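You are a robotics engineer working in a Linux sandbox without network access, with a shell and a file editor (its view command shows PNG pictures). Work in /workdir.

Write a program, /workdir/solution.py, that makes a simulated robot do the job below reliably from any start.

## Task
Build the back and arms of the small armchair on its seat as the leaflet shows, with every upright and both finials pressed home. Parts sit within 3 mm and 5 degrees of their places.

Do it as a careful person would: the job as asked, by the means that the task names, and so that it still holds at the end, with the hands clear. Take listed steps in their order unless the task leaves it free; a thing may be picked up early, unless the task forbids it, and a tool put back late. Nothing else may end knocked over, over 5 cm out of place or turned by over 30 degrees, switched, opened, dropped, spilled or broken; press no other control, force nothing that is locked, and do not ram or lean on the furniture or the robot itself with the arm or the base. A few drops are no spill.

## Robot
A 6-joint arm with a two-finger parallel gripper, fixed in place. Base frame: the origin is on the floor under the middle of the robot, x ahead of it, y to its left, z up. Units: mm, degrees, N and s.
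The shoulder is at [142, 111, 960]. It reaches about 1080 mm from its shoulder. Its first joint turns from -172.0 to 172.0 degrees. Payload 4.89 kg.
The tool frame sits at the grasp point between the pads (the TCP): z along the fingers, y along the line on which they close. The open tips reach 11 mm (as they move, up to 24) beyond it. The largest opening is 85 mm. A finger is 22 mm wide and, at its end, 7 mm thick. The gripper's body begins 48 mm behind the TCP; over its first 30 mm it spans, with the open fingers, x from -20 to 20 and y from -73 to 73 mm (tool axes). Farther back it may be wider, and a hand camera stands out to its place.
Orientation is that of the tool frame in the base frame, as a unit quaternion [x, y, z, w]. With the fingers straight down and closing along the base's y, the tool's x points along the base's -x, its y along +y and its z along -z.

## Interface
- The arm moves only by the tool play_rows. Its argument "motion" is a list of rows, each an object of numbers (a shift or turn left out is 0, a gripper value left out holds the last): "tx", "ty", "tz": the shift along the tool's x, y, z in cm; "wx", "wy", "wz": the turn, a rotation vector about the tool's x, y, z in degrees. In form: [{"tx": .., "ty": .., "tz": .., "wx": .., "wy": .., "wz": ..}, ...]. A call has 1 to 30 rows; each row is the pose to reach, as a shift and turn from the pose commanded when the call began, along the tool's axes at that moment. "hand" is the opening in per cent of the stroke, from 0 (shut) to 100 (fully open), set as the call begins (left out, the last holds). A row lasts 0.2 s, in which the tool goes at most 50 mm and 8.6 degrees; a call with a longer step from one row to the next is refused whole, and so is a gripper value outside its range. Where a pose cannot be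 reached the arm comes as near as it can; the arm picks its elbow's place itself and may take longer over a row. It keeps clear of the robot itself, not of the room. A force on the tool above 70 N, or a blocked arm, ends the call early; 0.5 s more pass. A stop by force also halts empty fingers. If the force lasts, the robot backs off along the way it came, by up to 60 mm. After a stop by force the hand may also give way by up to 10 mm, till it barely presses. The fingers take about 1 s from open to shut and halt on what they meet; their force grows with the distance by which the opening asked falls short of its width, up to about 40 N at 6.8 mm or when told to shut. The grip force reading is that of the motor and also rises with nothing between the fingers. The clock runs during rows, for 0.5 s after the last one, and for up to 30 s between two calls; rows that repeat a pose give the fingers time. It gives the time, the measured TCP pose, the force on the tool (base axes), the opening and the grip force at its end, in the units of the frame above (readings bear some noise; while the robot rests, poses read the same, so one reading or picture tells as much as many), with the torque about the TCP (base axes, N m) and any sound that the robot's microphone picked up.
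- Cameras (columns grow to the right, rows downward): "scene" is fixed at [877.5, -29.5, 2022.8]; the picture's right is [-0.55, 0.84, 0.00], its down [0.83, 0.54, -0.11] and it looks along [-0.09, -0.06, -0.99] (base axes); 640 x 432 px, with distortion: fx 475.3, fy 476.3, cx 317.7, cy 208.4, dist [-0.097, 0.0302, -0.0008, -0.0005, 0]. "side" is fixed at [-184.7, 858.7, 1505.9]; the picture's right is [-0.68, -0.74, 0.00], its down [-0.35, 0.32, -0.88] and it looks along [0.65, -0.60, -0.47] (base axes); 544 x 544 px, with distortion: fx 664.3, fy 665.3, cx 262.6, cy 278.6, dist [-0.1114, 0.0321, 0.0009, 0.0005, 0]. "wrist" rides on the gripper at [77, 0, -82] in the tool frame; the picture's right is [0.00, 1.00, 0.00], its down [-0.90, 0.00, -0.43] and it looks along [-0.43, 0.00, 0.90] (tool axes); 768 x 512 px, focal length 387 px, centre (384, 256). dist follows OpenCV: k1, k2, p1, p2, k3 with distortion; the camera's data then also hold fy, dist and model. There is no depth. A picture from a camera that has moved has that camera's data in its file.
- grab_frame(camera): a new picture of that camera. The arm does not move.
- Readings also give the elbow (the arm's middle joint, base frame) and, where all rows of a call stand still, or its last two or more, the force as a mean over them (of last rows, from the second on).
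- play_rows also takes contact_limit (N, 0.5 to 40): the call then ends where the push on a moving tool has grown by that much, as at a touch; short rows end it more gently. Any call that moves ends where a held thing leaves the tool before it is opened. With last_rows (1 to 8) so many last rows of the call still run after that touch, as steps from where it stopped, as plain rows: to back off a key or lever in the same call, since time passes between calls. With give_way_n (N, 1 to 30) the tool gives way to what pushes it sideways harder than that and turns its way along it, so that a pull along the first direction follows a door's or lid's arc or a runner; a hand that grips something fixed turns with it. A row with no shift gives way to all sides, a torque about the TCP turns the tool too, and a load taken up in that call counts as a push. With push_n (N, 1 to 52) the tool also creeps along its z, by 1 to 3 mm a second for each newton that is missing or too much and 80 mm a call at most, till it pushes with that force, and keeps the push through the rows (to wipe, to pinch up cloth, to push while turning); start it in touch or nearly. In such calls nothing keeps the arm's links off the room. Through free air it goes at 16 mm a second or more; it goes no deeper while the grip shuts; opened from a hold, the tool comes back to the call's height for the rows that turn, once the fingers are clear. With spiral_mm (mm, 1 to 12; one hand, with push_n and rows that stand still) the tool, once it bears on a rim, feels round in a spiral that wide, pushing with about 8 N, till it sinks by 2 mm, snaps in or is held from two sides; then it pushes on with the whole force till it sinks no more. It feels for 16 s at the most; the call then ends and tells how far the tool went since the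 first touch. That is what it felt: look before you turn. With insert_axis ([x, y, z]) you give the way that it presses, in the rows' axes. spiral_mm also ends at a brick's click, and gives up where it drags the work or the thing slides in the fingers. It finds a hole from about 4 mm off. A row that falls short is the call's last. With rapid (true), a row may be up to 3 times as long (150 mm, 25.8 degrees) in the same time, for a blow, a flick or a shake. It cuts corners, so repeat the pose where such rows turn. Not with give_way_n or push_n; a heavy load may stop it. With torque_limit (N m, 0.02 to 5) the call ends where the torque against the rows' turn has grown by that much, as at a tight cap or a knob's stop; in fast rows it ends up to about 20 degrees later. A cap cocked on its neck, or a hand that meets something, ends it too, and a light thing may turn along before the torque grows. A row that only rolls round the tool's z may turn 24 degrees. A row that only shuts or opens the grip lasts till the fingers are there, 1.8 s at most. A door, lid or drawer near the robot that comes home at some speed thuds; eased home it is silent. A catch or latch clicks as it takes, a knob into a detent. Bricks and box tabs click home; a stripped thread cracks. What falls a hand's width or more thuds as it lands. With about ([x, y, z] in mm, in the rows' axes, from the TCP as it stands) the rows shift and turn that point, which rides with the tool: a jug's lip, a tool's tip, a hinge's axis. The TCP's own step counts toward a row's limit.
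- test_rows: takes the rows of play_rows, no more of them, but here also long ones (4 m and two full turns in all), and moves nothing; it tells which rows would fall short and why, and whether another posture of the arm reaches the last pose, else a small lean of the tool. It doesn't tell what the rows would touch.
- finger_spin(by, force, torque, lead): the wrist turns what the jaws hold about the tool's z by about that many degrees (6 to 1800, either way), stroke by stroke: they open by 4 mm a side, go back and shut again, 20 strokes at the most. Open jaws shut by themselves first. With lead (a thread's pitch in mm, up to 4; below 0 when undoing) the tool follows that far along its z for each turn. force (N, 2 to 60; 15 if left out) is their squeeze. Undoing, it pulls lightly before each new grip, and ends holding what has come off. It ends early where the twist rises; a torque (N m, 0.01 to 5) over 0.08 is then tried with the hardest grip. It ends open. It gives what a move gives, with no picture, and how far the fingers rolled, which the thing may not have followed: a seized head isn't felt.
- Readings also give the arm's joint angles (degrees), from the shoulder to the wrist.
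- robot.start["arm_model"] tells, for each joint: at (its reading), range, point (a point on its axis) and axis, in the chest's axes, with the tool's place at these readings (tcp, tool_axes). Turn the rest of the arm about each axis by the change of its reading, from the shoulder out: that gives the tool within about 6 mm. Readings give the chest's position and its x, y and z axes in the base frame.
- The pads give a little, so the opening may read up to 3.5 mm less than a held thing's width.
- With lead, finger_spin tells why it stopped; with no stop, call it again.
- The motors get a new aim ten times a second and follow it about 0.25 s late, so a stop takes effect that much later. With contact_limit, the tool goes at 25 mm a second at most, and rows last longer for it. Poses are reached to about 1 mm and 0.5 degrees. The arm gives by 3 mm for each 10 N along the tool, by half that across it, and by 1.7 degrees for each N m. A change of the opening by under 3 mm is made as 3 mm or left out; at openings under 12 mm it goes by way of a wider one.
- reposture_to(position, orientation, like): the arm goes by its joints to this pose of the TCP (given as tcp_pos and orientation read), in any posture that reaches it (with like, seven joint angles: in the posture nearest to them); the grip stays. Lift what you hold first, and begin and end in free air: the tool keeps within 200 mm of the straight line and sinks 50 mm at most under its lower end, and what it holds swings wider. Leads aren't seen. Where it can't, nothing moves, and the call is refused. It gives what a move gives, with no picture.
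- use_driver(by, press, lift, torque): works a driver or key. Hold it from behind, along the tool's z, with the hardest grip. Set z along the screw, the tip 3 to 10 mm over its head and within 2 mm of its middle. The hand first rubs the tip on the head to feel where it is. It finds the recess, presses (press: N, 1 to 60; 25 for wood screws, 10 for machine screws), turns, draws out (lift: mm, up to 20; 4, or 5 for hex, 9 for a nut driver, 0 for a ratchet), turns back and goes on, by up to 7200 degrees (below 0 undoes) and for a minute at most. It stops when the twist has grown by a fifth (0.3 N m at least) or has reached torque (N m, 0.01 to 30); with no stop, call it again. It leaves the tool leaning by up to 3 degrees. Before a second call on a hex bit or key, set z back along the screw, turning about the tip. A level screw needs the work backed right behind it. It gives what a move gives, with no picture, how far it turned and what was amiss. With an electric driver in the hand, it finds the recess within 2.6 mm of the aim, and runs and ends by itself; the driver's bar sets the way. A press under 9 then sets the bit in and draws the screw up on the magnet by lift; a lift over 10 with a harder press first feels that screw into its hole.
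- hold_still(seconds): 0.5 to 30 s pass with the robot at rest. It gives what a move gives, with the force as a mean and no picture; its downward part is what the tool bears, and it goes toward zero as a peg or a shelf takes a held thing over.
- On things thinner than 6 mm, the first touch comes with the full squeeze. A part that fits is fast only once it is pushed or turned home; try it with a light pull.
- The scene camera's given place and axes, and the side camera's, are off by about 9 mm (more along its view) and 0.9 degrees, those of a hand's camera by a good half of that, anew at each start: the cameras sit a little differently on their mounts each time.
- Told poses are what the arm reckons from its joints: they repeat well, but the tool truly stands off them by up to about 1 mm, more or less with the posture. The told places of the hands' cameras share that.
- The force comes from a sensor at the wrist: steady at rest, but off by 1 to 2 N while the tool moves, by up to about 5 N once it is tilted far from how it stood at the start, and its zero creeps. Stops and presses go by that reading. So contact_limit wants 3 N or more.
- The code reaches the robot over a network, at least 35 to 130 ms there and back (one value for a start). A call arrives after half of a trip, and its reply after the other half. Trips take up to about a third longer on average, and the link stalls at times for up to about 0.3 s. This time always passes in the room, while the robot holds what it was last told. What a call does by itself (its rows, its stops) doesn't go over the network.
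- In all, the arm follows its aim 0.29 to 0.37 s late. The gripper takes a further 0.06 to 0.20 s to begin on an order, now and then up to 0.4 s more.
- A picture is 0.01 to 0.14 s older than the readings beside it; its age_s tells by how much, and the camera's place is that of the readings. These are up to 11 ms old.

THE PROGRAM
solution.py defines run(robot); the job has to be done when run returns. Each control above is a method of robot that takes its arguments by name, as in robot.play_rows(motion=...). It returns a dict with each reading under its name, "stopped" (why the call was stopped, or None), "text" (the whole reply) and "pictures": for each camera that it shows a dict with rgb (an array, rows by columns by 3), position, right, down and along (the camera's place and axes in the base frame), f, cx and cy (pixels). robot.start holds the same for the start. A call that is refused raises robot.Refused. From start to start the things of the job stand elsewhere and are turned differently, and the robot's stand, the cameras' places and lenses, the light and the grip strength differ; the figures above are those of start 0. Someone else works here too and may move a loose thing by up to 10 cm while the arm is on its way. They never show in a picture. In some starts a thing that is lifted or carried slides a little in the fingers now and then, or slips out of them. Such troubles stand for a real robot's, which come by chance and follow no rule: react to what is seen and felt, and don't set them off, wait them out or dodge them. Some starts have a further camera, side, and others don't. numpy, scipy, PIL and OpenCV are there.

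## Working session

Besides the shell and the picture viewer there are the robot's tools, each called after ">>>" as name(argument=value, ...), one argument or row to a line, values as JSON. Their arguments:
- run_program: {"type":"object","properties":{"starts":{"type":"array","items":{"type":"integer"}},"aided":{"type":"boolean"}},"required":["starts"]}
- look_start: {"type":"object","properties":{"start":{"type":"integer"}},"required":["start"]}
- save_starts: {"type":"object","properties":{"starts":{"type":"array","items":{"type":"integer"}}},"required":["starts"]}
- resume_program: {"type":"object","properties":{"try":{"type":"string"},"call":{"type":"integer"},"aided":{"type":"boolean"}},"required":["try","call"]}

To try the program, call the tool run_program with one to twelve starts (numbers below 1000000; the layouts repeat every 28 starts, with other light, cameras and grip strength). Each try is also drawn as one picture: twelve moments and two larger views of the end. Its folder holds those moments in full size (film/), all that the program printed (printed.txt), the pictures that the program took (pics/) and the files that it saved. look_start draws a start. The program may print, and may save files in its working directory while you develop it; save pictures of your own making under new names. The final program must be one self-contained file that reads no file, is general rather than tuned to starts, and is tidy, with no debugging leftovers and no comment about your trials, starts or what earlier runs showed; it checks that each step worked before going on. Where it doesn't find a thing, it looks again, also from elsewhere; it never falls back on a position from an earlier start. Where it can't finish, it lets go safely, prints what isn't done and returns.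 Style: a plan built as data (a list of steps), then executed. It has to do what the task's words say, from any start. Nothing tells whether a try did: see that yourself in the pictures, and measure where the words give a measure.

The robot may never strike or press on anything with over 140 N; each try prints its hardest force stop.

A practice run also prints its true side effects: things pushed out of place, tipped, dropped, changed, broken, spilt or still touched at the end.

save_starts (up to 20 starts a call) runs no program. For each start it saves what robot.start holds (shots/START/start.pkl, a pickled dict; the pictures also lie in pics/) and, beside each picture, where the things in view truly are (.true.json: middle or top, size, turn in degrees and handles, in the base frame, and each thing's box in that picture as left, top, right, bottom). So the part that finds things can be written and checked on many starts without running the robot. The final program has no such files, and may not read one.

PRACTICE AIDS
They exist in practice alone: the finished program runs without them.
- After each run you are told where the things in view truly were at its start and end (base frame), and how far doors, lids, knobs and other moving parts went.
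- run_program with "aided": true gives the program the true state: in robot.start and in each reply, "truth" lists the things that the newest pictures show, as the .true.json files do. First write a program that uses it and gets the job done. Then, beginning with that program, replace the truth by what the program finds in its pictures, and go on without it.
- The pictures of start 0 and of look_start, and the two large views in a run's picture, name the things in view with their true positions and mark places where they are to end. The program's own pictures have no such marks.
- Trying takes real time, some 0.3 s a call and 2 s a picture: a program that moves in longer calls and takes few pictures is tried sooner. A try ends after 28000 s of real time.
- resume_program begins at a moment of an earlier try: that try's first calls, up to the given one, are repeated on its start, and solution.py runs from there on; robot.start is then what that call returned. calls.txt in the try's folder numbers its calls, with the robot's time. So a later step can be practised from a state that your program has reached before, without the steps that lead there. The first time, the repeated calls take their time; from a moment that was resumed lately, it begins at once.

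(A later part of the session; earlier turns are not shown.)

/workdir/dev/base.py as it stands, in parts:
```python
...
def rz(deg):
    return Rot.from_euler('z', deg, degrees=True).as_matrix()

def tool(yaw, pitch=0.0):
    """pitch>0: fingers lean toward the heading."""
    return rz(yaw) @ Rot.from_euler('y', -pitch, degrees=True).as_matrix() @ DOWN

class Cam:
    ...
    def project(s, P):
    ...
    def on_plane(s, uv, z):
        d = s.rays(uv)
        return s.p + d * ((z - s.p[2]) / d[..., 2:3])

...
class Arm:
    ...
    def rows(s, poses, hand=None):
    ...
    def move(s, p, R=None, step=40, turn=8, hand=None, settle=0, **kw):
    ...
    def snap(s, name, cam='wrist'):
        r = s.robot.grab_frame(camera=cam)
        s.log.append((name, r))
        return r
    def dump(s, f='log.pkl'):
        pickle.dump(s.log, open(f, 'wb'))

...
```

View /workdir/pics/m.png

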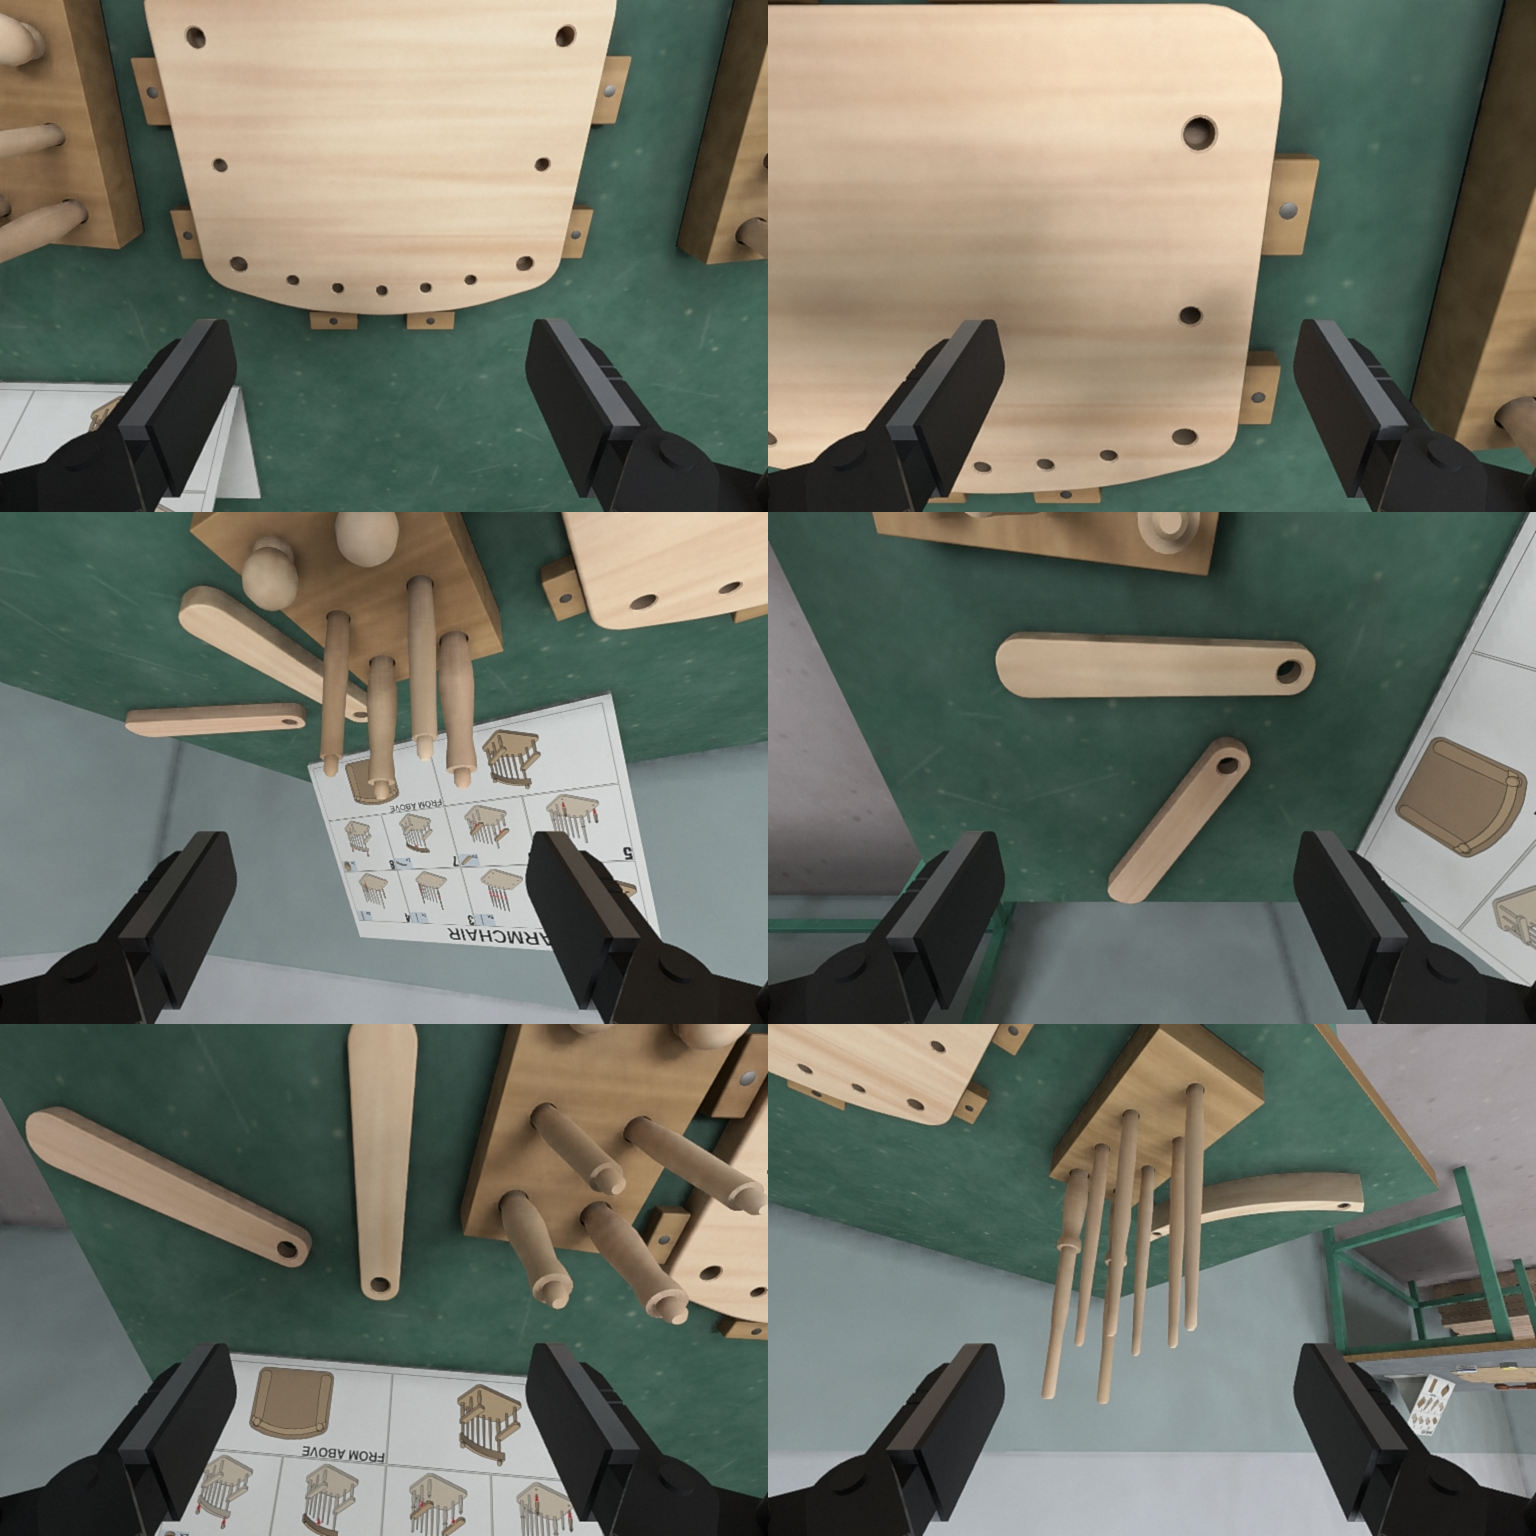

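```bash
cd /workdir; cat > dev/ba1.py <<'EOF'
import sys; sys.path.insert(0,'/workdir/dev')
from base import *
from scipy.optimize import least_squares
from scipy.ndimage import map_coordinates, gaussian_filter1d
L=pickle.load(open('/workdir/runs/005_start0/log.pkl','rb'))
cams=[Cam(r['pictures']['wrist']) for n,r in L]
c=cams[0]
px=[[293,280],[338,288],[381,290],[426,288],[470,280],[238,263],[524,263],[220,164],[542,164],[196,36],[565,35]]
H0=c.on_plane(px,762)
def rim(cam,C,r0):
    g=cv2.GaussianBlur(cam.rgb.astype(np.float32)[...,1:].mean(2),(0,0),0.5)
    C=np.array(C,float)
    # coarse
    s=np.arange(-13,13.1,.5); X,Y=np.meshgrid(s,s)
    uv=cam.project(C+np.stack([X,Y,0*X],-1))
    if uv.min()<0 or uv[...,0].max()>767 or uv[...,1].max()>511: return None
    v=map_coordinates(g,[uv[...,1],uv[...,0]],order=1); bg=np.median(v)
    if bg<120: return None
    sm=cv2.GaussianBlur(np.minimum(v,0.8*bg).astype(np.float32),(0,0),5); k=np.unravel_index(sm.argmin(),sm.shape)
    if v.min()>0.5*bg: return None
    C[:2]+=X[k],Y[k]
    for it in range(3):
        a=np.linspace(0,2*np.pi,48,endpoint=False); d=np.c_[np.cos(a),np.sin(a),0*a]
        rr=np.arange(r0+4,r0-3,-.1)
        uv=cam.project(C+d[:,None]*rr[None,:,None])
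        v=map_coordinates(g,[uv[...,1],uv[...,0]],order=1)
        b=np.median(v[:,:8])
        gr=-gaussian_filter1d(v,2.5,axis=1,order=1)
        P=[]
        for i in range(48):
            k=np.argmax(v[i]<0.86*b)
            if k==0: continue
            while k+1<len(rr) and gr[i,k+1]>gr[i,k]: k+=1
            P.append(C[:2]+d[i,:2]*rr[k])
        P=np.array(P)
        if len(P)<40: return None
        f=least_squares(lambda x:np.linalg.norm(P-x[:2],axis=1)-x[2],[*C[:2],r0],loss='soft_l1',f_scale=.15)
        C[:2]=f.x[:2]
    return cam.project(C),f.x[2],np.median(np.abs(f.fun))
def fix(cam,x):
    c=Cam.__new__(Cam); c.__dict__.update(cam.__dict__)
    c.p=cam.p+cam.R.T@x[:3]; c.R=Rot.from_rotvec(x[3:6],degrees=True).as_matrix()@cam.R
    if len(x)>6: c.K=cam.K.copy(); c.K[0,0]+=x[6]; c.K[1,1]+=x[6]; c.dist=np.array([x[7],0,0,0,0])
    return c
if __name__=='__main__':
  R0=[5]*5+[7.5]*2+[5]*2+[6.5]*2
  x=np.r_[np.zeros(8),H0[:,:2].ravel(),762]
  for rep in range(2):
    H=np.c_[x[8:-1].reshape(-1,2),np.full(11,x[-1])]
    obs=[]
    for i in range(14):
        for j in range(11):
            o=rim(fix(cams[i],x[:8]),H[j],R0[j])
            if o is not None and o[2]<.3: obs.append((i,j,*o))
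    for free in (1,0):
        def res(x):
            H=np.c_[x[8:-1].reshape(-1,2),np.full(11,x[-1])]
            cs=[fix(c,x[:8]) for c in cams[:14]]
            return np.r_[np.concatenate([cs[i].project(H[j])-uv for i,j,uv,_,_ in obs]),x[6:8]*(0 if free else 1e4)]
        f=least_squares(res,x,loss='soft_l1',f_scale=.5); x=f.x
        print(len(obs),'rms',f.fun.std().round(3),np.round(x[:8],3),x[-1].round(2))
  r=f.fun[:-2].reshape(-1,2)
  for i in range(14):
      m=[k for k,o in enumerate(obs) if o[0]==i]; print(i,len(m),r[m].mean(0).round(2),r[m].std(0).round(2))
  H=x[8:-1].reshape(-1,2); o=H[5:7].mean(0); u=o-H[9:].mean(0); u/=np.linalg.norm(u)
  print(o,u); print(np.c_[(H-o)@np.array([u,[-u[1],u[0]]]).T,[np.median([q[3] for q in obs if q[1]==j]) for j in range(11)]].round(2))
  np.save('dev/he0.npy',x[:6])
EOF
python3 dev/ba1.py
```

```text
98 rms 0.294 [ 2.470e-01  2.293e+00  6.986e+00  9.470e-01 -5.600e-02 -1.220e-01
 -1.049e+00 -4.000e-03] 761.6
98 rms 0.309 [ 0.199  2.319  6.115  0.926 -0.059 -0.141 -0.    -0.   ] 761.57
113 rms 0.291 [ 3.080e-01  2.362e+00  7.048e+00  9.430e-01 -4.400e-02 -1.160e-01
 -1.169e+00 -5.000e-03] 761.68
113 rms 0.308 [ 0.25   2.394  6.061  0.917 -0.048 -0.14  -0.    -0.   ] 761.63
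0 11 [0.13 0.17] [0.13 0.13]
1 11 [-0.24  0.18] [0.18 0.21]
2 9 [ 0.22 -0.05] [0.18 0.09]
3 8 [-0.02 -0.21] [0.12 0.16]
4 7 [-0.22 -0.05] [0.21 0.27]
5 8 [-0.11  0.03] [0.1  0.18]
6 8 [0.23 0.01] [0.13 0.16]
7 8 [-0.01 -0.23] [0.22 0.24]
8 7 [0.2  0.43] [0.31 0.16]
9 8 [-0.26 -0.19] [0.2  0.32]
10 11 [ 0.31 -0.02] [0.19 0.16]
11 7 [-0.43 -0.02] [0.76 0.09]
12 5 [ 0.07 -0.38] [0.18 0.26]
13 5 [-0.02  0.14] [0.29 0.31]
[897.70329617 -51.65628688] [ 0.99999786 -0.00206907]
[[ 1.5600e+01 -7.5760e+01  5.0300e+00]
 [ 2.3360e+01 -3.7930e+01  5.0800e+00]
 [ 2.5990e+01 -6.0000e-02  5.0100e+00]
 [ 2.3300e+01  3.7830e+01  5.0800e+00]
 [ 1.5420e+01  7.5760e+01  5.0400e+00]
 [ 1.8000e-01 -1.1970e+02  7.0700e+00]
 [-1.8000e-01  1.1970e+02  7.0300e+00]
 [-8.2700e+01 -1.1970e+02  5.0200e+00]
 [-8.2840e+01  1.1963e+02  4.9700e+00]
 [-1.6542e+02 -1.1976e+02  6.0200e+00]
 [-1.6590e+02  1.1976e+02  6.0300e+00]]
```

```bash
cd /workdir; cat > dev/prof.py <<'EOF'
import sys; sys.path.insert(0,'/workdir/dev')
from ba1 import *
he=np.load('dev/he0.npy'); cams=[fix(c,he) for c in cams]
def strip(c,xy,z0,z1,s=4,w=20):
    d=np.r_[xy,0]-c.p; d[2]=0; d/=np.linalg.norm(d); t=np.array([d[1],-d[0],0])
    U,Z=np.meshgrid(np.arange(-w,w,1/s),np.arange(z1,z0,-1/s))
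    P=np.r_[xy,0]+U[...,None]*t+Z[...,None]*np.array([0,0,1.])
    uv=c.project(P).astype(np.float32)
    im=cv2.remap(c.rgb[...,::-1].copy(),uv[...,0],uv[...,1],cv2.INTER_CUBIC)
    for z in range(int(z0//10+1)*10,int(z1),10):
        y=int((z1-z)*s); cv2.line(im,(0,y),(8,y),(0,0,255),1); cv2.putText(im,str(z),(8,y+4),0,.35,(0,255,255),1)
    for u in range(-15,16,5): cv2.line(im,(int((u+w)*s),0),(int((u+w)*s),10+10*(u==0)),(0,0,255),1)
    return im
if __name__=='__main__':
    S=[strip(cams[i],xy,760,1030) for i,xy in [(22,(863,232)),(21,(863,232)),(23,(863,232)),(23,(856,288)),(22,(693,240)),(23,(693,240)),(16,(790,-274)),(16,(846,-279)),(17,(846,-279)),(17,(734,-268))]]
    cv2.imwrite('pics/m.png',np.hstack(S))
EOF
python3 dev/prof.py
```

```text
(no output)
```

View /workdir/pics/m.png

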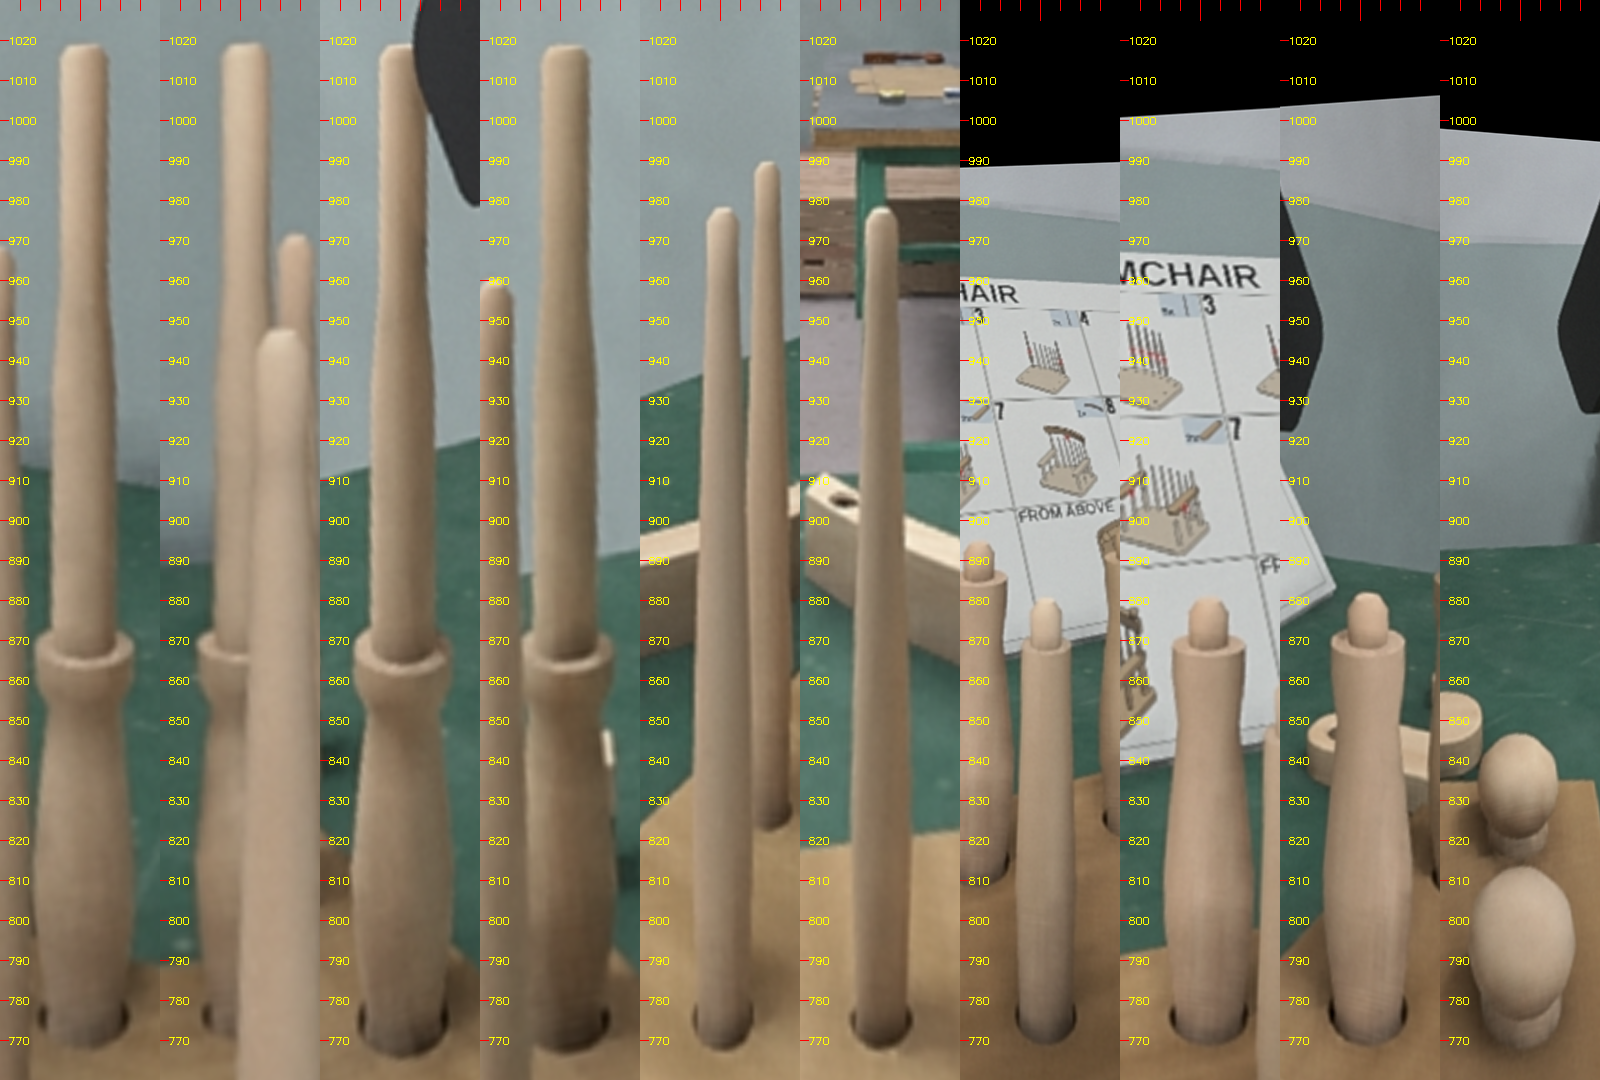

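```bash
cd /workdir; cat > dev/outl.py <<'EOF'
import sys; sys.path.insert(0,'/workdir/dev')
from ba1 import *
he=np.load('dev/he0.npy'); cams=[fix(c,he) for c in cams]
def top(c,o,yaw,z,xr,yr,s=4):
    X,Y=np.meshgrid(np.arange(*xr,1/s),np.arange(yr[1],yr[0],-1/s))
    P=np.r_[o,z]+np.stack([X,Y,0*X],-1)@rz(yaw).T
    uv=c.project(P).astype(np.float32)
    im=cv2.remap(c.rgb[...,::-1].copy(),uv[...,0],uv[...,1],cv2.INTER_CUBIC)
    for x in range(-300,300,10):
        u=int((x-xr[0])*s); cv2.line(im,(u,0),(u,8),(0,0,255),1)
        if x%20==0: cv2.putText(im,str(x),(u-10,20),0,.35,(0,255,255),1)
        v=int((yr[1]-x)*s); cv2.line(im,(0,v),(8,v),(0,0,255),1); cv2.putText(im,str(x),(9,v+4),0,.35,(0,255,255),1)
    return im
if __name__=='__main__':
    S=[top(cams[18],(840,-426),0,758,(-160,160),(-30,30)),top(cams[26],(788,427),154,782,(-160,160),(-45,45)),top(cams[25],(788,427),154,782,(-160,160),(-45,45)),
    np.hstack([top(cams[14],(787,-302),-6,776,(-110,103.3),(-80,80),3),top(cams[23],(778,250),7,776,(-160,160),(-120,120),2)]),
    np.hstack([top(cams[10],(897.7,-51.7),0,762,(-240,80),(-170,170),2),top(cams[24],(778,250),7,776,(-160,160),(-170,170),2)])]
    cv2.imwrite('pics/m.png',np.vstack(S))
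EOF
python3 dev/outl.py
```

```text
(no output)
```

View /workdir/pics/m.png

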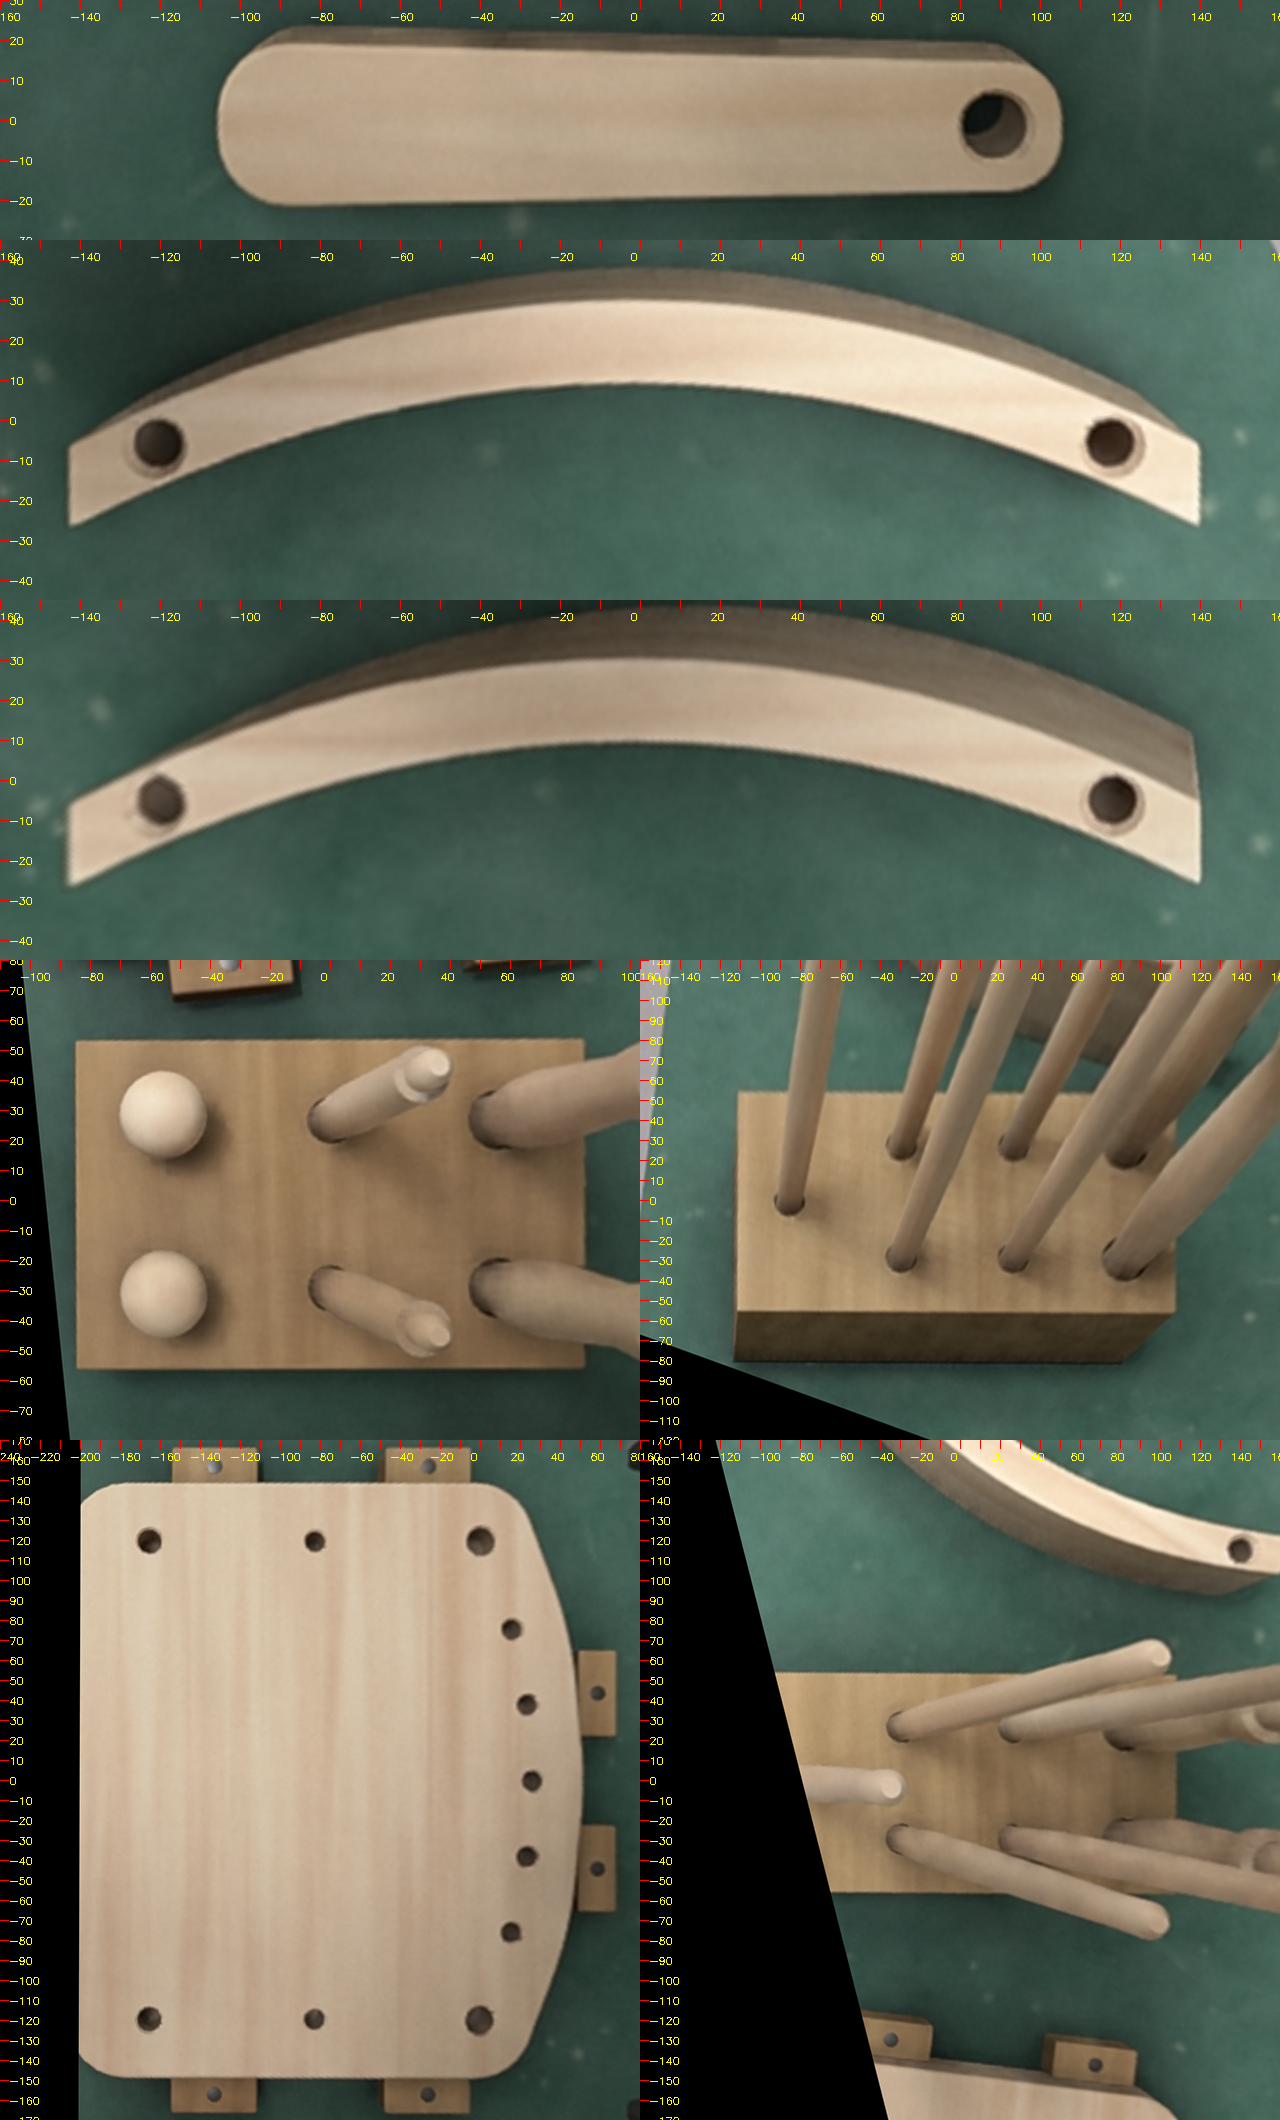

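```bash
cd /workdir; cat > dev/coarse.py <<'EOF'
import sys,json,time; sys.path.insert(0,'/workdir/dev')
from base import *
def arc(cx,cy,r,a0,a1,n=8):
    a=np.radians(np.linspace(a0,a1,n)); return np.c_[cx+r*np.cos(a),cy+r*np.sin(a)]
def mirrored(half): return np.vstack([half,half[::-1]*[1,-1]])
y=np.linspace(0,120,9)
SEAT=mirrored(np.vstack([np.c_[52-26*(y/120)**2,y],arc(-2,120,29,25,90),arc(-174,119,30,90,180)]))
ARM=mirrored(np.vstack([arc(0,0,16.6,0,90),arc(-175,0.5,20,90,180)]))
y=np.linspace(-141.5,141.5,25); RAIL=np.vstack([np.c_[26*(1-(y/120)**2)+10.3,y],np.c_[26*(1-(y/120)**2)-10.3,y][::-1]])
def woodness(rgb):
    c=cv2.GaussianBlur(rgb.astype(np.float32),(0,0),0.6)+6
    r,g,b=c[...,0],c[...,1],c[...,2]
    return np.clip(np.minimum((r-g)/(r+g)/0.04,((r-b)/(r+b)-0.05)/0.07),-1,1)
def flat(cam,img,z,box,s):
    X,Y=np.meshgrid(np.arange(box[0],box[1],s),np.arange(box[2],box[3],s))
    uv=cam.project(np.stack([X,Y,0*X+z],-1)).astype(np.float32)
    return cv2.remap(img,uv[...,0],uv[...,1],cv2.INTER_LINEAR,borderValue=0)
def match(cam,outline,holes,z,box,s=3,step=4):
    m=flat(cam,woodness(cam.rgb),z,box,s)
    n=int((np.linalg.norm(outline,axis=1).max()+15)/s)
    best=np.full(m.shape,-9,np.float32); arg=np.zeros(m.shape)
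    for a in range(-180,180,step):
        T=np.zeros((2*n+1,)*2,np.uint8); cv2.fillPoly(T,[np.round(((outline@rz(a)[:2,:2].T)/s+n)*16).astype(np.int32)],1,shift=4)
        ring=cv2.dilate(T,cv2.getStructuringElement(2,(9,9)))-T
        K=T/T.sum()-ring/ring.sum()
        sc=cv2.filter2D(m,-1,K.astype(np.float32),borderType=cv2.BORDER_CONSTANT)/2
        arg[sc>best]=a; best=np.maximum(best,sc)
    k=np.unravel_index(best.argmax(),best.shape)
    return box[0]+k[1]*s,box[2]+k[0]*s,arg[k],best[k]
if __name__=='__main__':
  ims=[]
  for i in range(28):
    d=pickle.load(open(f'shots/{i}/start.pkl','rb')); c=Cam(d['pictures']['scene'])
    t=json.load(open(f'shots/{i}/pics/000_scene.true.json'))['things']
    box=(500,1200,-850,700)
    s=match(c,SEAT,[],762,box,step=3); r=match(c,RAIL,[],775,box)
    rt=[x for x in t if 'rail' in x['name']][0]
    e=np.array(r[:2])+rz(r[2])[:2,0]*5.7-rt['centre'][:2]
    arms=[round(np.hypot(x['centre'][0]-60,x['centre'][1])) for x in t if 'chair arm' in x['name']]
    print(i,np.round(s,2),'rail err',e.round(),round(float(r[3]),2),(r[2]+90-rt['yaw'])%360,'seat corr',(np.array(s[:2])-e).round(),arms, round(np.hypot(rt['centre'][0]-60,rt['centre'][1])))
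    if i<12: ims.append(((flat(c,woodness(c.rgb),762,box,3).T[::-1,::-1]+1)*127).astype(np.uint8))
  cv2.imwrite('pics/m.png',np.vstack([np.hstack(ims[r*3:r*3+3]) for r in range(4)]))
EOF
time python3 dev/coarse.py
```

```text
0 [ 7.94e+02 -1.78e+02 -9.00e+01  5.70e-01] rail err [-26.  -1.] 0.53 180.0 seat corr [ 820. -177.] [889, 987] 844
1 [ 7.28e+02 -1.54e+02 -9.00e+01  6.20e-01] rail err [ 8. 13.] 0.49 184.0 seat corr [ 720. -167.] [823, 973] 812
2 [7.49e+02 1.01e+02 9.00e+01 6.10e-01] rail err [-26. -22.] 0.44 180.0 seat corr [775. 123.] [824, 855] 942
3 [ 8.54e+02 -3.67e+02  3.00e+00  4.10e-01] rail err [15.  9.] 0.55 183.0 seat corr [ 839. -376.] [833, 902] 799
4 [ 7.61e+02 -1.69e+02 -9.30e+01  6.10e-01] rail err [0. 4.] 0.51 181.0 seat corr [ 761. -173.] [874, 920] 928
5 [6.86e+02 1.73e+02 9.00e+01 5.90e-01] rail err [-36.   7.] 0.48 179.0 seat corr [722. 166.] [748, 815] 797
6 [ 7.19e+02 -2.11e+02 -9.00e+01  6.30e-01] rail err [-0. 17.] 0.46 180.0 seat corr [ 719. -228.] [868, 1010] 713
7 [ 8.27e+02 -1.87e+02 -9.00e+01  6.00e-01] rail err [14. -4.] 0.51 182.0 seat corr [ 813. -183.] [842, 885] 924
8 [ 7.07e+02 -2.02e+02 -9.00e+01  6.10e-01] rail err [-15.  29.] 0.5 180.0 seat corr [ 722. -231.] [796, 832] 835
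9 [7.22e+02 1.13e+02 9.00e+01 6.30e-01] rail err [ 198. -141.] 0.44 53.0 seat corr [524. 254.] [858, 849] 771
10 [ 7.19e+02 -4.60e+01  9.00e+01  6.20e-01] rail err [  2. -24.] 0.71 179.0 seat corr [717. -22.] [875, 899] 792
11 [ 8.09e+02 -2.83e+02 -9.00e+01  6.20e-01] rail err [ -6. -12.] 0.63 179.0 seat corr [ 815. -271.] [966, 1060] 898
12 [ 7.67e+02 -2.08e+02 -9.00e+01  6.10e-01] rail err [ 7. 23.] 0.47 179.0 seat corr [ 760. -231.] [861, 920] 946
13 [ 7.67e+02 -1.03e+02 -9.00e+01  6.20e-01] rail err [ -3. -40.] 0.67 182.0 seat corr [770. -63.] [842, 929] 842
14 [ 7.16e+02 -2.17e+02 -8.40e+01  5.80e-01] rail err [-24.  14.] 0.48 178.0 seat corr [ 740. -231.] [823, 919] 828
15 [7.85e+02 1.10e+02 8.40e+01 6.10e-01] rail err [ 16. -17.] 0.49 178.0 seat corr [769. 127.] [847, 837] 849
16 [ 8.06e+02 -3.70e+01  9.00e+01  6.00e-01] rail err [ -7. -14.] 0.6 182.0 seat corr [813. -23.] [966, 965] 809
17 [ 7.58e+02 -2.29e+02 -9.00e+01  6.20e-01] rail err [ -4. -14.] 0.76 179.0 seat corr [ 762. -215.] [793, 944] 884
18 [ 7.16e+02 -3.88e+02 -8.70e+01  4.10e-01] rail err [-15.   6.] 0.47 181.0 seat corr [ 731. -394.] [821, 863] 785
19 [ 7.70e+02 -1.33e+02 -9.00e+01  6.20e-01] rail err [ -4. -17.] 0.67 180.0 seat corr [ 774. -116.] [843, 986] 861
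20 [ 7.91e+02 -2.17e+02  6.00e+00  4.10e-01] rail err [-12.  15.] 0.54 187.0 seat corr [ 803. -232.] [751, 795] 761
21 [ 8.09e+02 -2.32e+02 -8.70e+01  6.00e-01] rail err [-28.  -4.] 0.57 179.0 seat corr [ 837. -228.] [851, 1045] 894
22 [8.15e+02 1.70e+01 9.00e+01 6.10e-01] rail err [4. 3.] 0.44 181.0 seat corr [811.  14.] [929, 956] 912
23 [ 6.77e+02 -1.75e+02 -9.00e+01  6.10e-01] rail err [  7. -14.] 0.54 180.0 seat corr [ 670. -161.] [841, 854] 844
24 [ 6.62e+02 -2.86e+02 -9.00e+01  6.00e-01] rail err [ 5. -9.] 0.46 179.0 seat corr [ 657. -277.] [762, 918] 767
25 [ 7.16e+02 -7.90e+01 -9.00e+01  6.20e-01] rail err [10. -6.] 0.43 177.0 seat corr [706. -73.] [795, 848] 809
26 [ 7.70e+02 -2.02e+02 -9.00e+01  6.20e-01] rail err [-5. 12.] 0.45 178.0 seat corr [ 775. -214.] [857, 917] 797
27 [ 7.16e+02 -5.80e+01 -9.30e+01  5.70e-01] rail err [22. 18.] 0.56 185.0 seat corr [694. -76.] [798, 817] 820
real	0m57.578s
user	0m56.831s
sys	0m0.628s
```

View /workdir/pics/m.png

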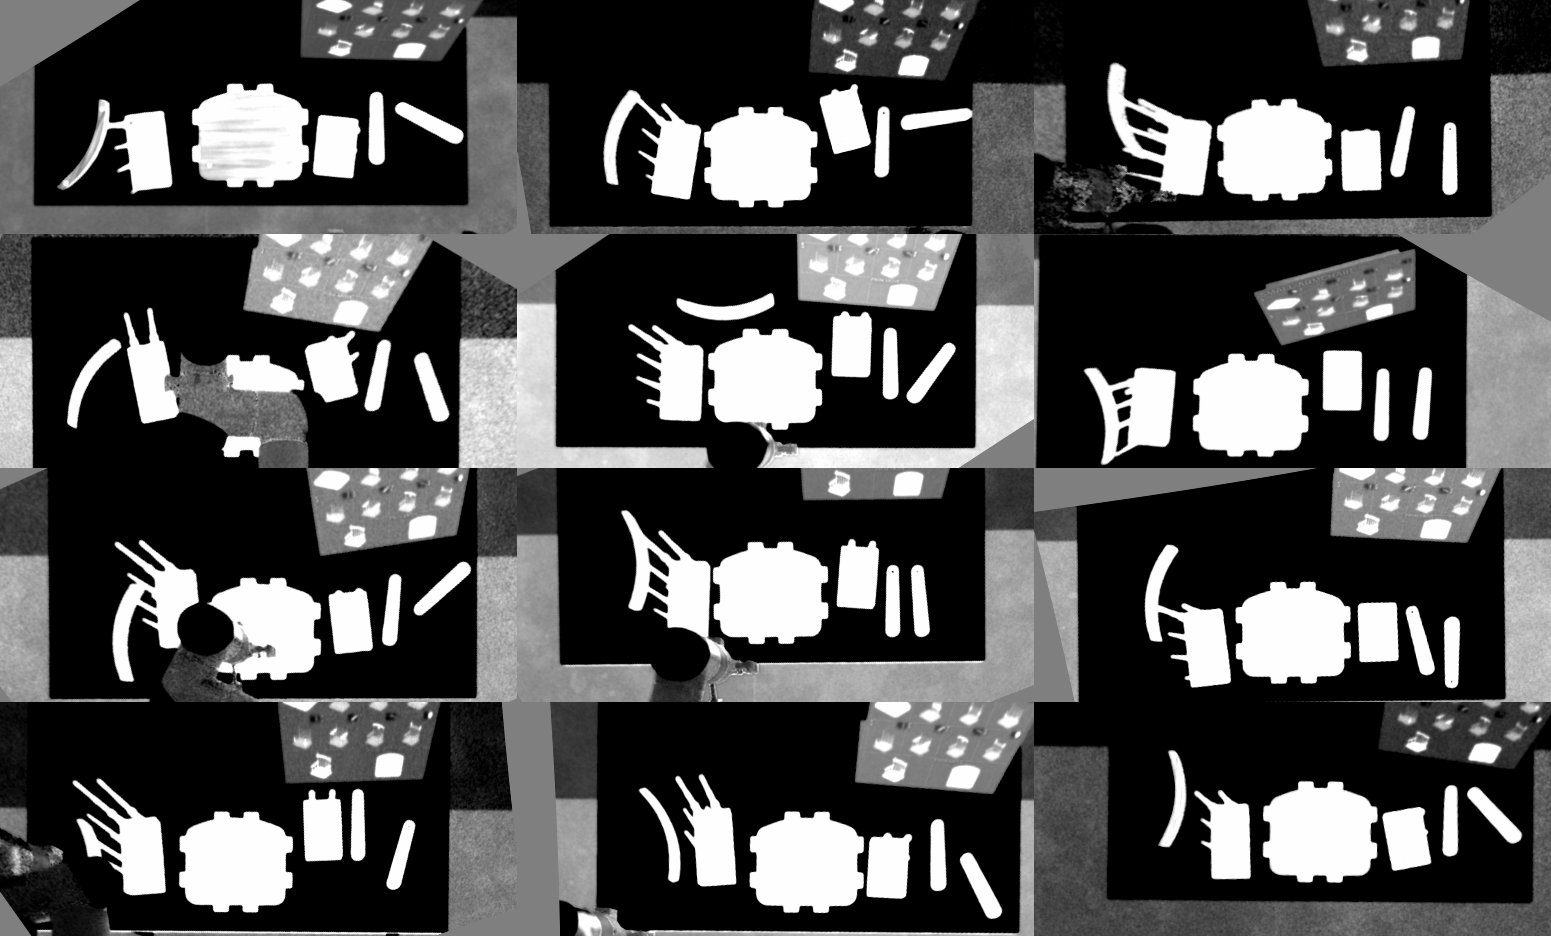

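```bash
cd /workdir; cat dev/base.py > solution.py; cat >> solution.py <<'EOF'

def run(robot):
    a = Arm(robot)
    def pr(n, r):
        e = Rot.from_matrix(Rot.from_quat(r['orientation']).as_matrix() @ a.R.T).as_rotvec(degrees=True)
        print(n, r['tcp_pos'], 'cmd', a.p.round(1), e.round(2), 'F', r['contact_force'], r.get('mean force'), r['moment'], 'gap', r['finger_gap'], r['finger_force'], r['stopped'], {k: v for k, v in r.items() if k not in KEYS})
    KEYS = set(robot.start) | {'mean force', "joints allow a turn about the tool's z of", 'truth'}
    def truth(r, near):
        for t in r.get('truth', []):
            if np.hypot(*(np.array(t['centre'][:2]) - near[:2])) < 15: print('   ', t)
    R = tool(7, 45)
    P = np.array([693, 240.3, 748 + 100.])
    a.move([585, -225, 1100], tool(0)); a.move([600, 230, 1050], R)
    pr('pre', a.move(P - R[:, 2] * 60, R, hand=45, settle=2)); a.snap('pre')
    pr('at', a.move(P, step=15, settle=2)); a.snap('at'); a.snap('side', 'side')
    pr('shut', a.move(P, hand=0, settle=5)); a.snap('shut')
    pr('up', a.move(P + [0, 0, 50], step=8, settle=2)); a.snap('up')
    H = np.array([897.7 + 26, -51.75, 762 + 100.])
    a.move([680, 100, 900]); R = tool(0, 45)
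    pr('over', a.move(H + [0, 0, 25], R, settle=2)); a.snap('over')
    for d in ([.3, 0, 0], [.6, 0, 0], [.3, 0, 0], [0, 0, 0], [0, .3, 0], [0, 0, 0]):
        pr('small', a.move(H + [0, 0, 25] + d, settle=1))
    pr('near', a.move(H + [0, 0, 4], step=8, settle=2)); a.snap('near')
    for k in range(18):
        r = a.move(H + [0, 0, 2 - 1.5 * k], settle=2); pr('in', r)
        if r['contact_force'][2] > 35: break
    truth(a.snap('in'), H)
    pr('ease', a.move(a.p + [0, 0, 6], settle=2))
    pr('open', a.move(a.p, hand=35, settle=4))
    pr('back', a.move(a.p - R[:, 2] * 70, step=15, settle=2)); truth(a.snap('back'), H)
    a.dump()
EOF
```

```text
(no output)
```

>>> run_program(
  starts=[0],
  aided=true,
)

```text
start 0: the program crashed; ended at 4 s after 3 calls; force stops 0; side effects: none; picture: runs/006_start0/film.png
truly, at the start (base frame, mm): chair arm middle [840.0, -426.0, 749.0], turned -90.0 degrees; chair arm middle [857.0, -582.0, 749.0], turned -28.0 degrees; curved crest rail middle [788.0, 427.0, 761.0], turned 154.0 degrees; back post middle [856.0, 288.0, 883.0], turned -83.0 degrees; back post middle [863.0, 232.0, 883.0], turned -83.0 degrees; long spindle middle [801.0, 281.0, 863.0], turned -83.0 degrees; long spindle middle [807.0, 225.0, 863.0], turned -83.0 degrees; long spindle middle [745.0, 275.0, 863.0], turned -83.0 degrees; long spindle middle [751.0, 219.0, 863.0], turned -83.0 degrees; long spindle middle [693.0, 240.0, 863.0], turned -83.0 degrees; arm stump middle [846.0, -279.0, 814.0], turned -96.0 degrees; arm stump middle [840.0, -335.0, 814.0], turned -96.0 degrees; short spindle middle [790.0, -274.0, 814.0], turned -96.0 degrees; short spindle middle [784.0, -330.0, 814.0], turned -96.0 degrees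; ball finial middle [734.0, -268.0, 791.0], turned -96.0 degrees; ball finial middle [729.0, -324.0, 791.0], turned -96.0 degrees
truly, at the end (base frame, mm): chair arm middle [840.0, -426.0, 749.0], turned -90.0 degrees; chair arm middle [857.0, -582.0, 749.0], turned -28.0 degrees; curved crest rail middle [788.0, 427.0, 761.0], turned 154.0 degrees; back post middle [856.0, 288.0, 883.0], turned -83.0 degrees; back post middle [863.0, 232.0, 883.0], turned -83.0 degrees; long spindle middle [801.0, 281.0, 863.0], turned -83.0 degrees; long spindle middle [807.0, 225.0, 863.0], turned -83.0 degrees; long spindle middle [745.0, 275.0, 863.0], turned -83.0 degrees; long spindle middle [751.0, 219.0, 863.0], turned -83.0 degrees; long spindle middle [693.0, 240.0, 863.0], turned -83.0 degrees; arm stump middle [846.0, -279.0, 814.0], turned -96.0 degrees; arm stump middle [840.0, -335.0, 814.0], turned -96.0 degrees; short spindle middle [790.0, -274.0, 814.0], turned -96.0 degrees; short spindle middle [784.0, -330.0, 814.0], turned -96.0 degrees; ball finial middle [734.0, -268.0, 791.0], turned -96.0 degrees; ball finial middle [729.0, -324.0, 791.0], turned -96.0 degrees
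Traceback (most recent call last):
  File "solution.py", line 118, in run
    pr('pre', a.move(P - R[:, 2] * 60, R, hand=45, settle=2)); a.snap('pre')
              ~~~~~~^^^^^^^^^^^^^^^^^^^^^^^^^^^^^^^^^^^^^^^^
  File "solution.py", line 77, in move
    r = s.play(poses[i:i + 30], hand, **kw)
  File "solution.py", line 64, in play
    r = s.robot.play_rows(motion=s.rows(poses, hand), **kw)
Refused: a row must be an object with the names that the interface gives
```

```bash
cd /workdir; d=$(ls -d runs/* | tail -1); cut -c1-260 $d/printed.txt;  python3 - $d <<'EOF'
import sys; sys.path.insert(0,'/workdir/dev')
from base import *
L=pickle.load(open(sys.argv[1]+'/log.pkl','rb'))
ims=[list(L[i][1]['pictures'].values())[0]['rgb'][...,::-1] for i in (1,2,4,6)]
ims[1]=cv2.resize(ims[1][150:350,0:300],(768,512),interpolation=cv2.INTER_CUBIC)
cv2.imwrite('pics/m.png',np.vstack([np.hstack(ims[r*2:r*2+2]) for r in range(2)]))
EOF
```

```text
Traceback (most recent call last):
  File "solution.py", line 118, in run
    pr('pre', a.move(P - R[:, 2] * 60, R, hand=45, settle=2)); a.snap('pre')
              ~~~~~~^^^^^^^^^^^^^^^^^^^^^^^^^^^^^^^^^^^^^^^^
  File "solution.py", line 77, in move
    r = s.play(poses[i:i + 30], hand, **kw)
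  File "solution.py", line 64, in play
    r = s.robot.play_rows(motion=s.rows(poses, hand), **kw)
Refused: a row must be an object with the names that the interface givesTraceback (most recent call last):
  File "<stdin>", line 3, in <module>
FileNotFoundError: [Errno 2] No such file or directory: 'runs/006_start0/log.pkl'
```

View /workdir/pics/m.png

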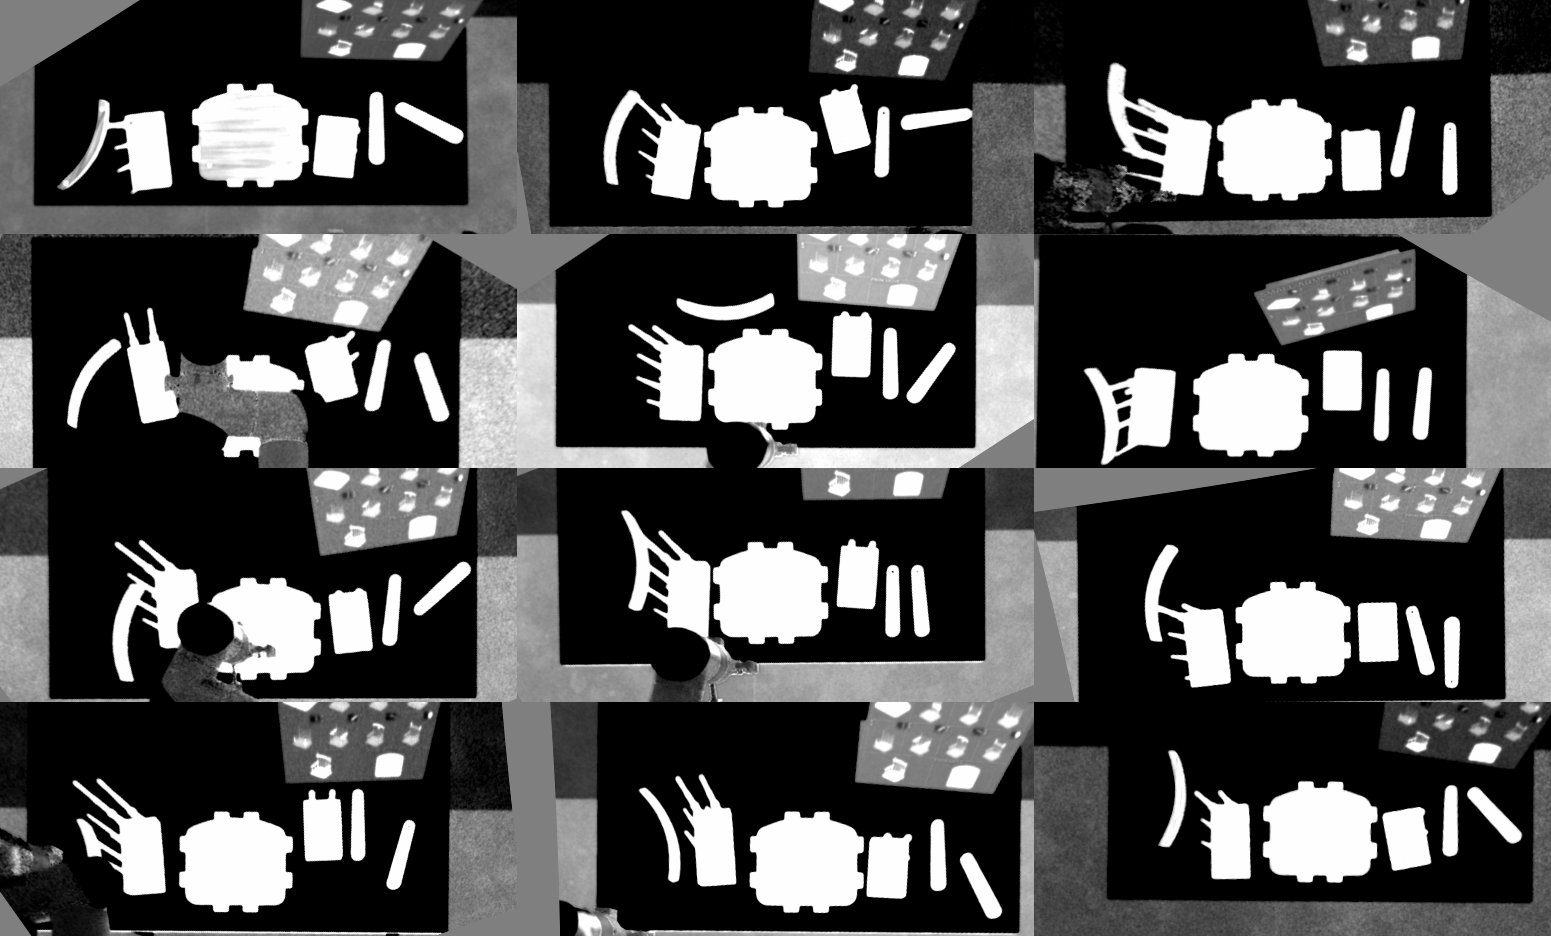

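```bash
cd /workdir; for f in dev/base.py solution.py; do python3 - $f <<'EOF'
import sys
s=open(sys.argv[1]).read()
s=s.replace("            if hand is not None: r['hand'] = float(hand)\n","").replace("        r = s.robot.play_rows(motion=s.rows(poses, hand), **kw)","        if hand is not None: kw['hand'] = float(hand)\n        r = s.robot.play_rows(motion=s.rows(poses), **kw)")
open(sys.argv[1],'w').write(s)
EOF
done
```

```text
(no output)
```

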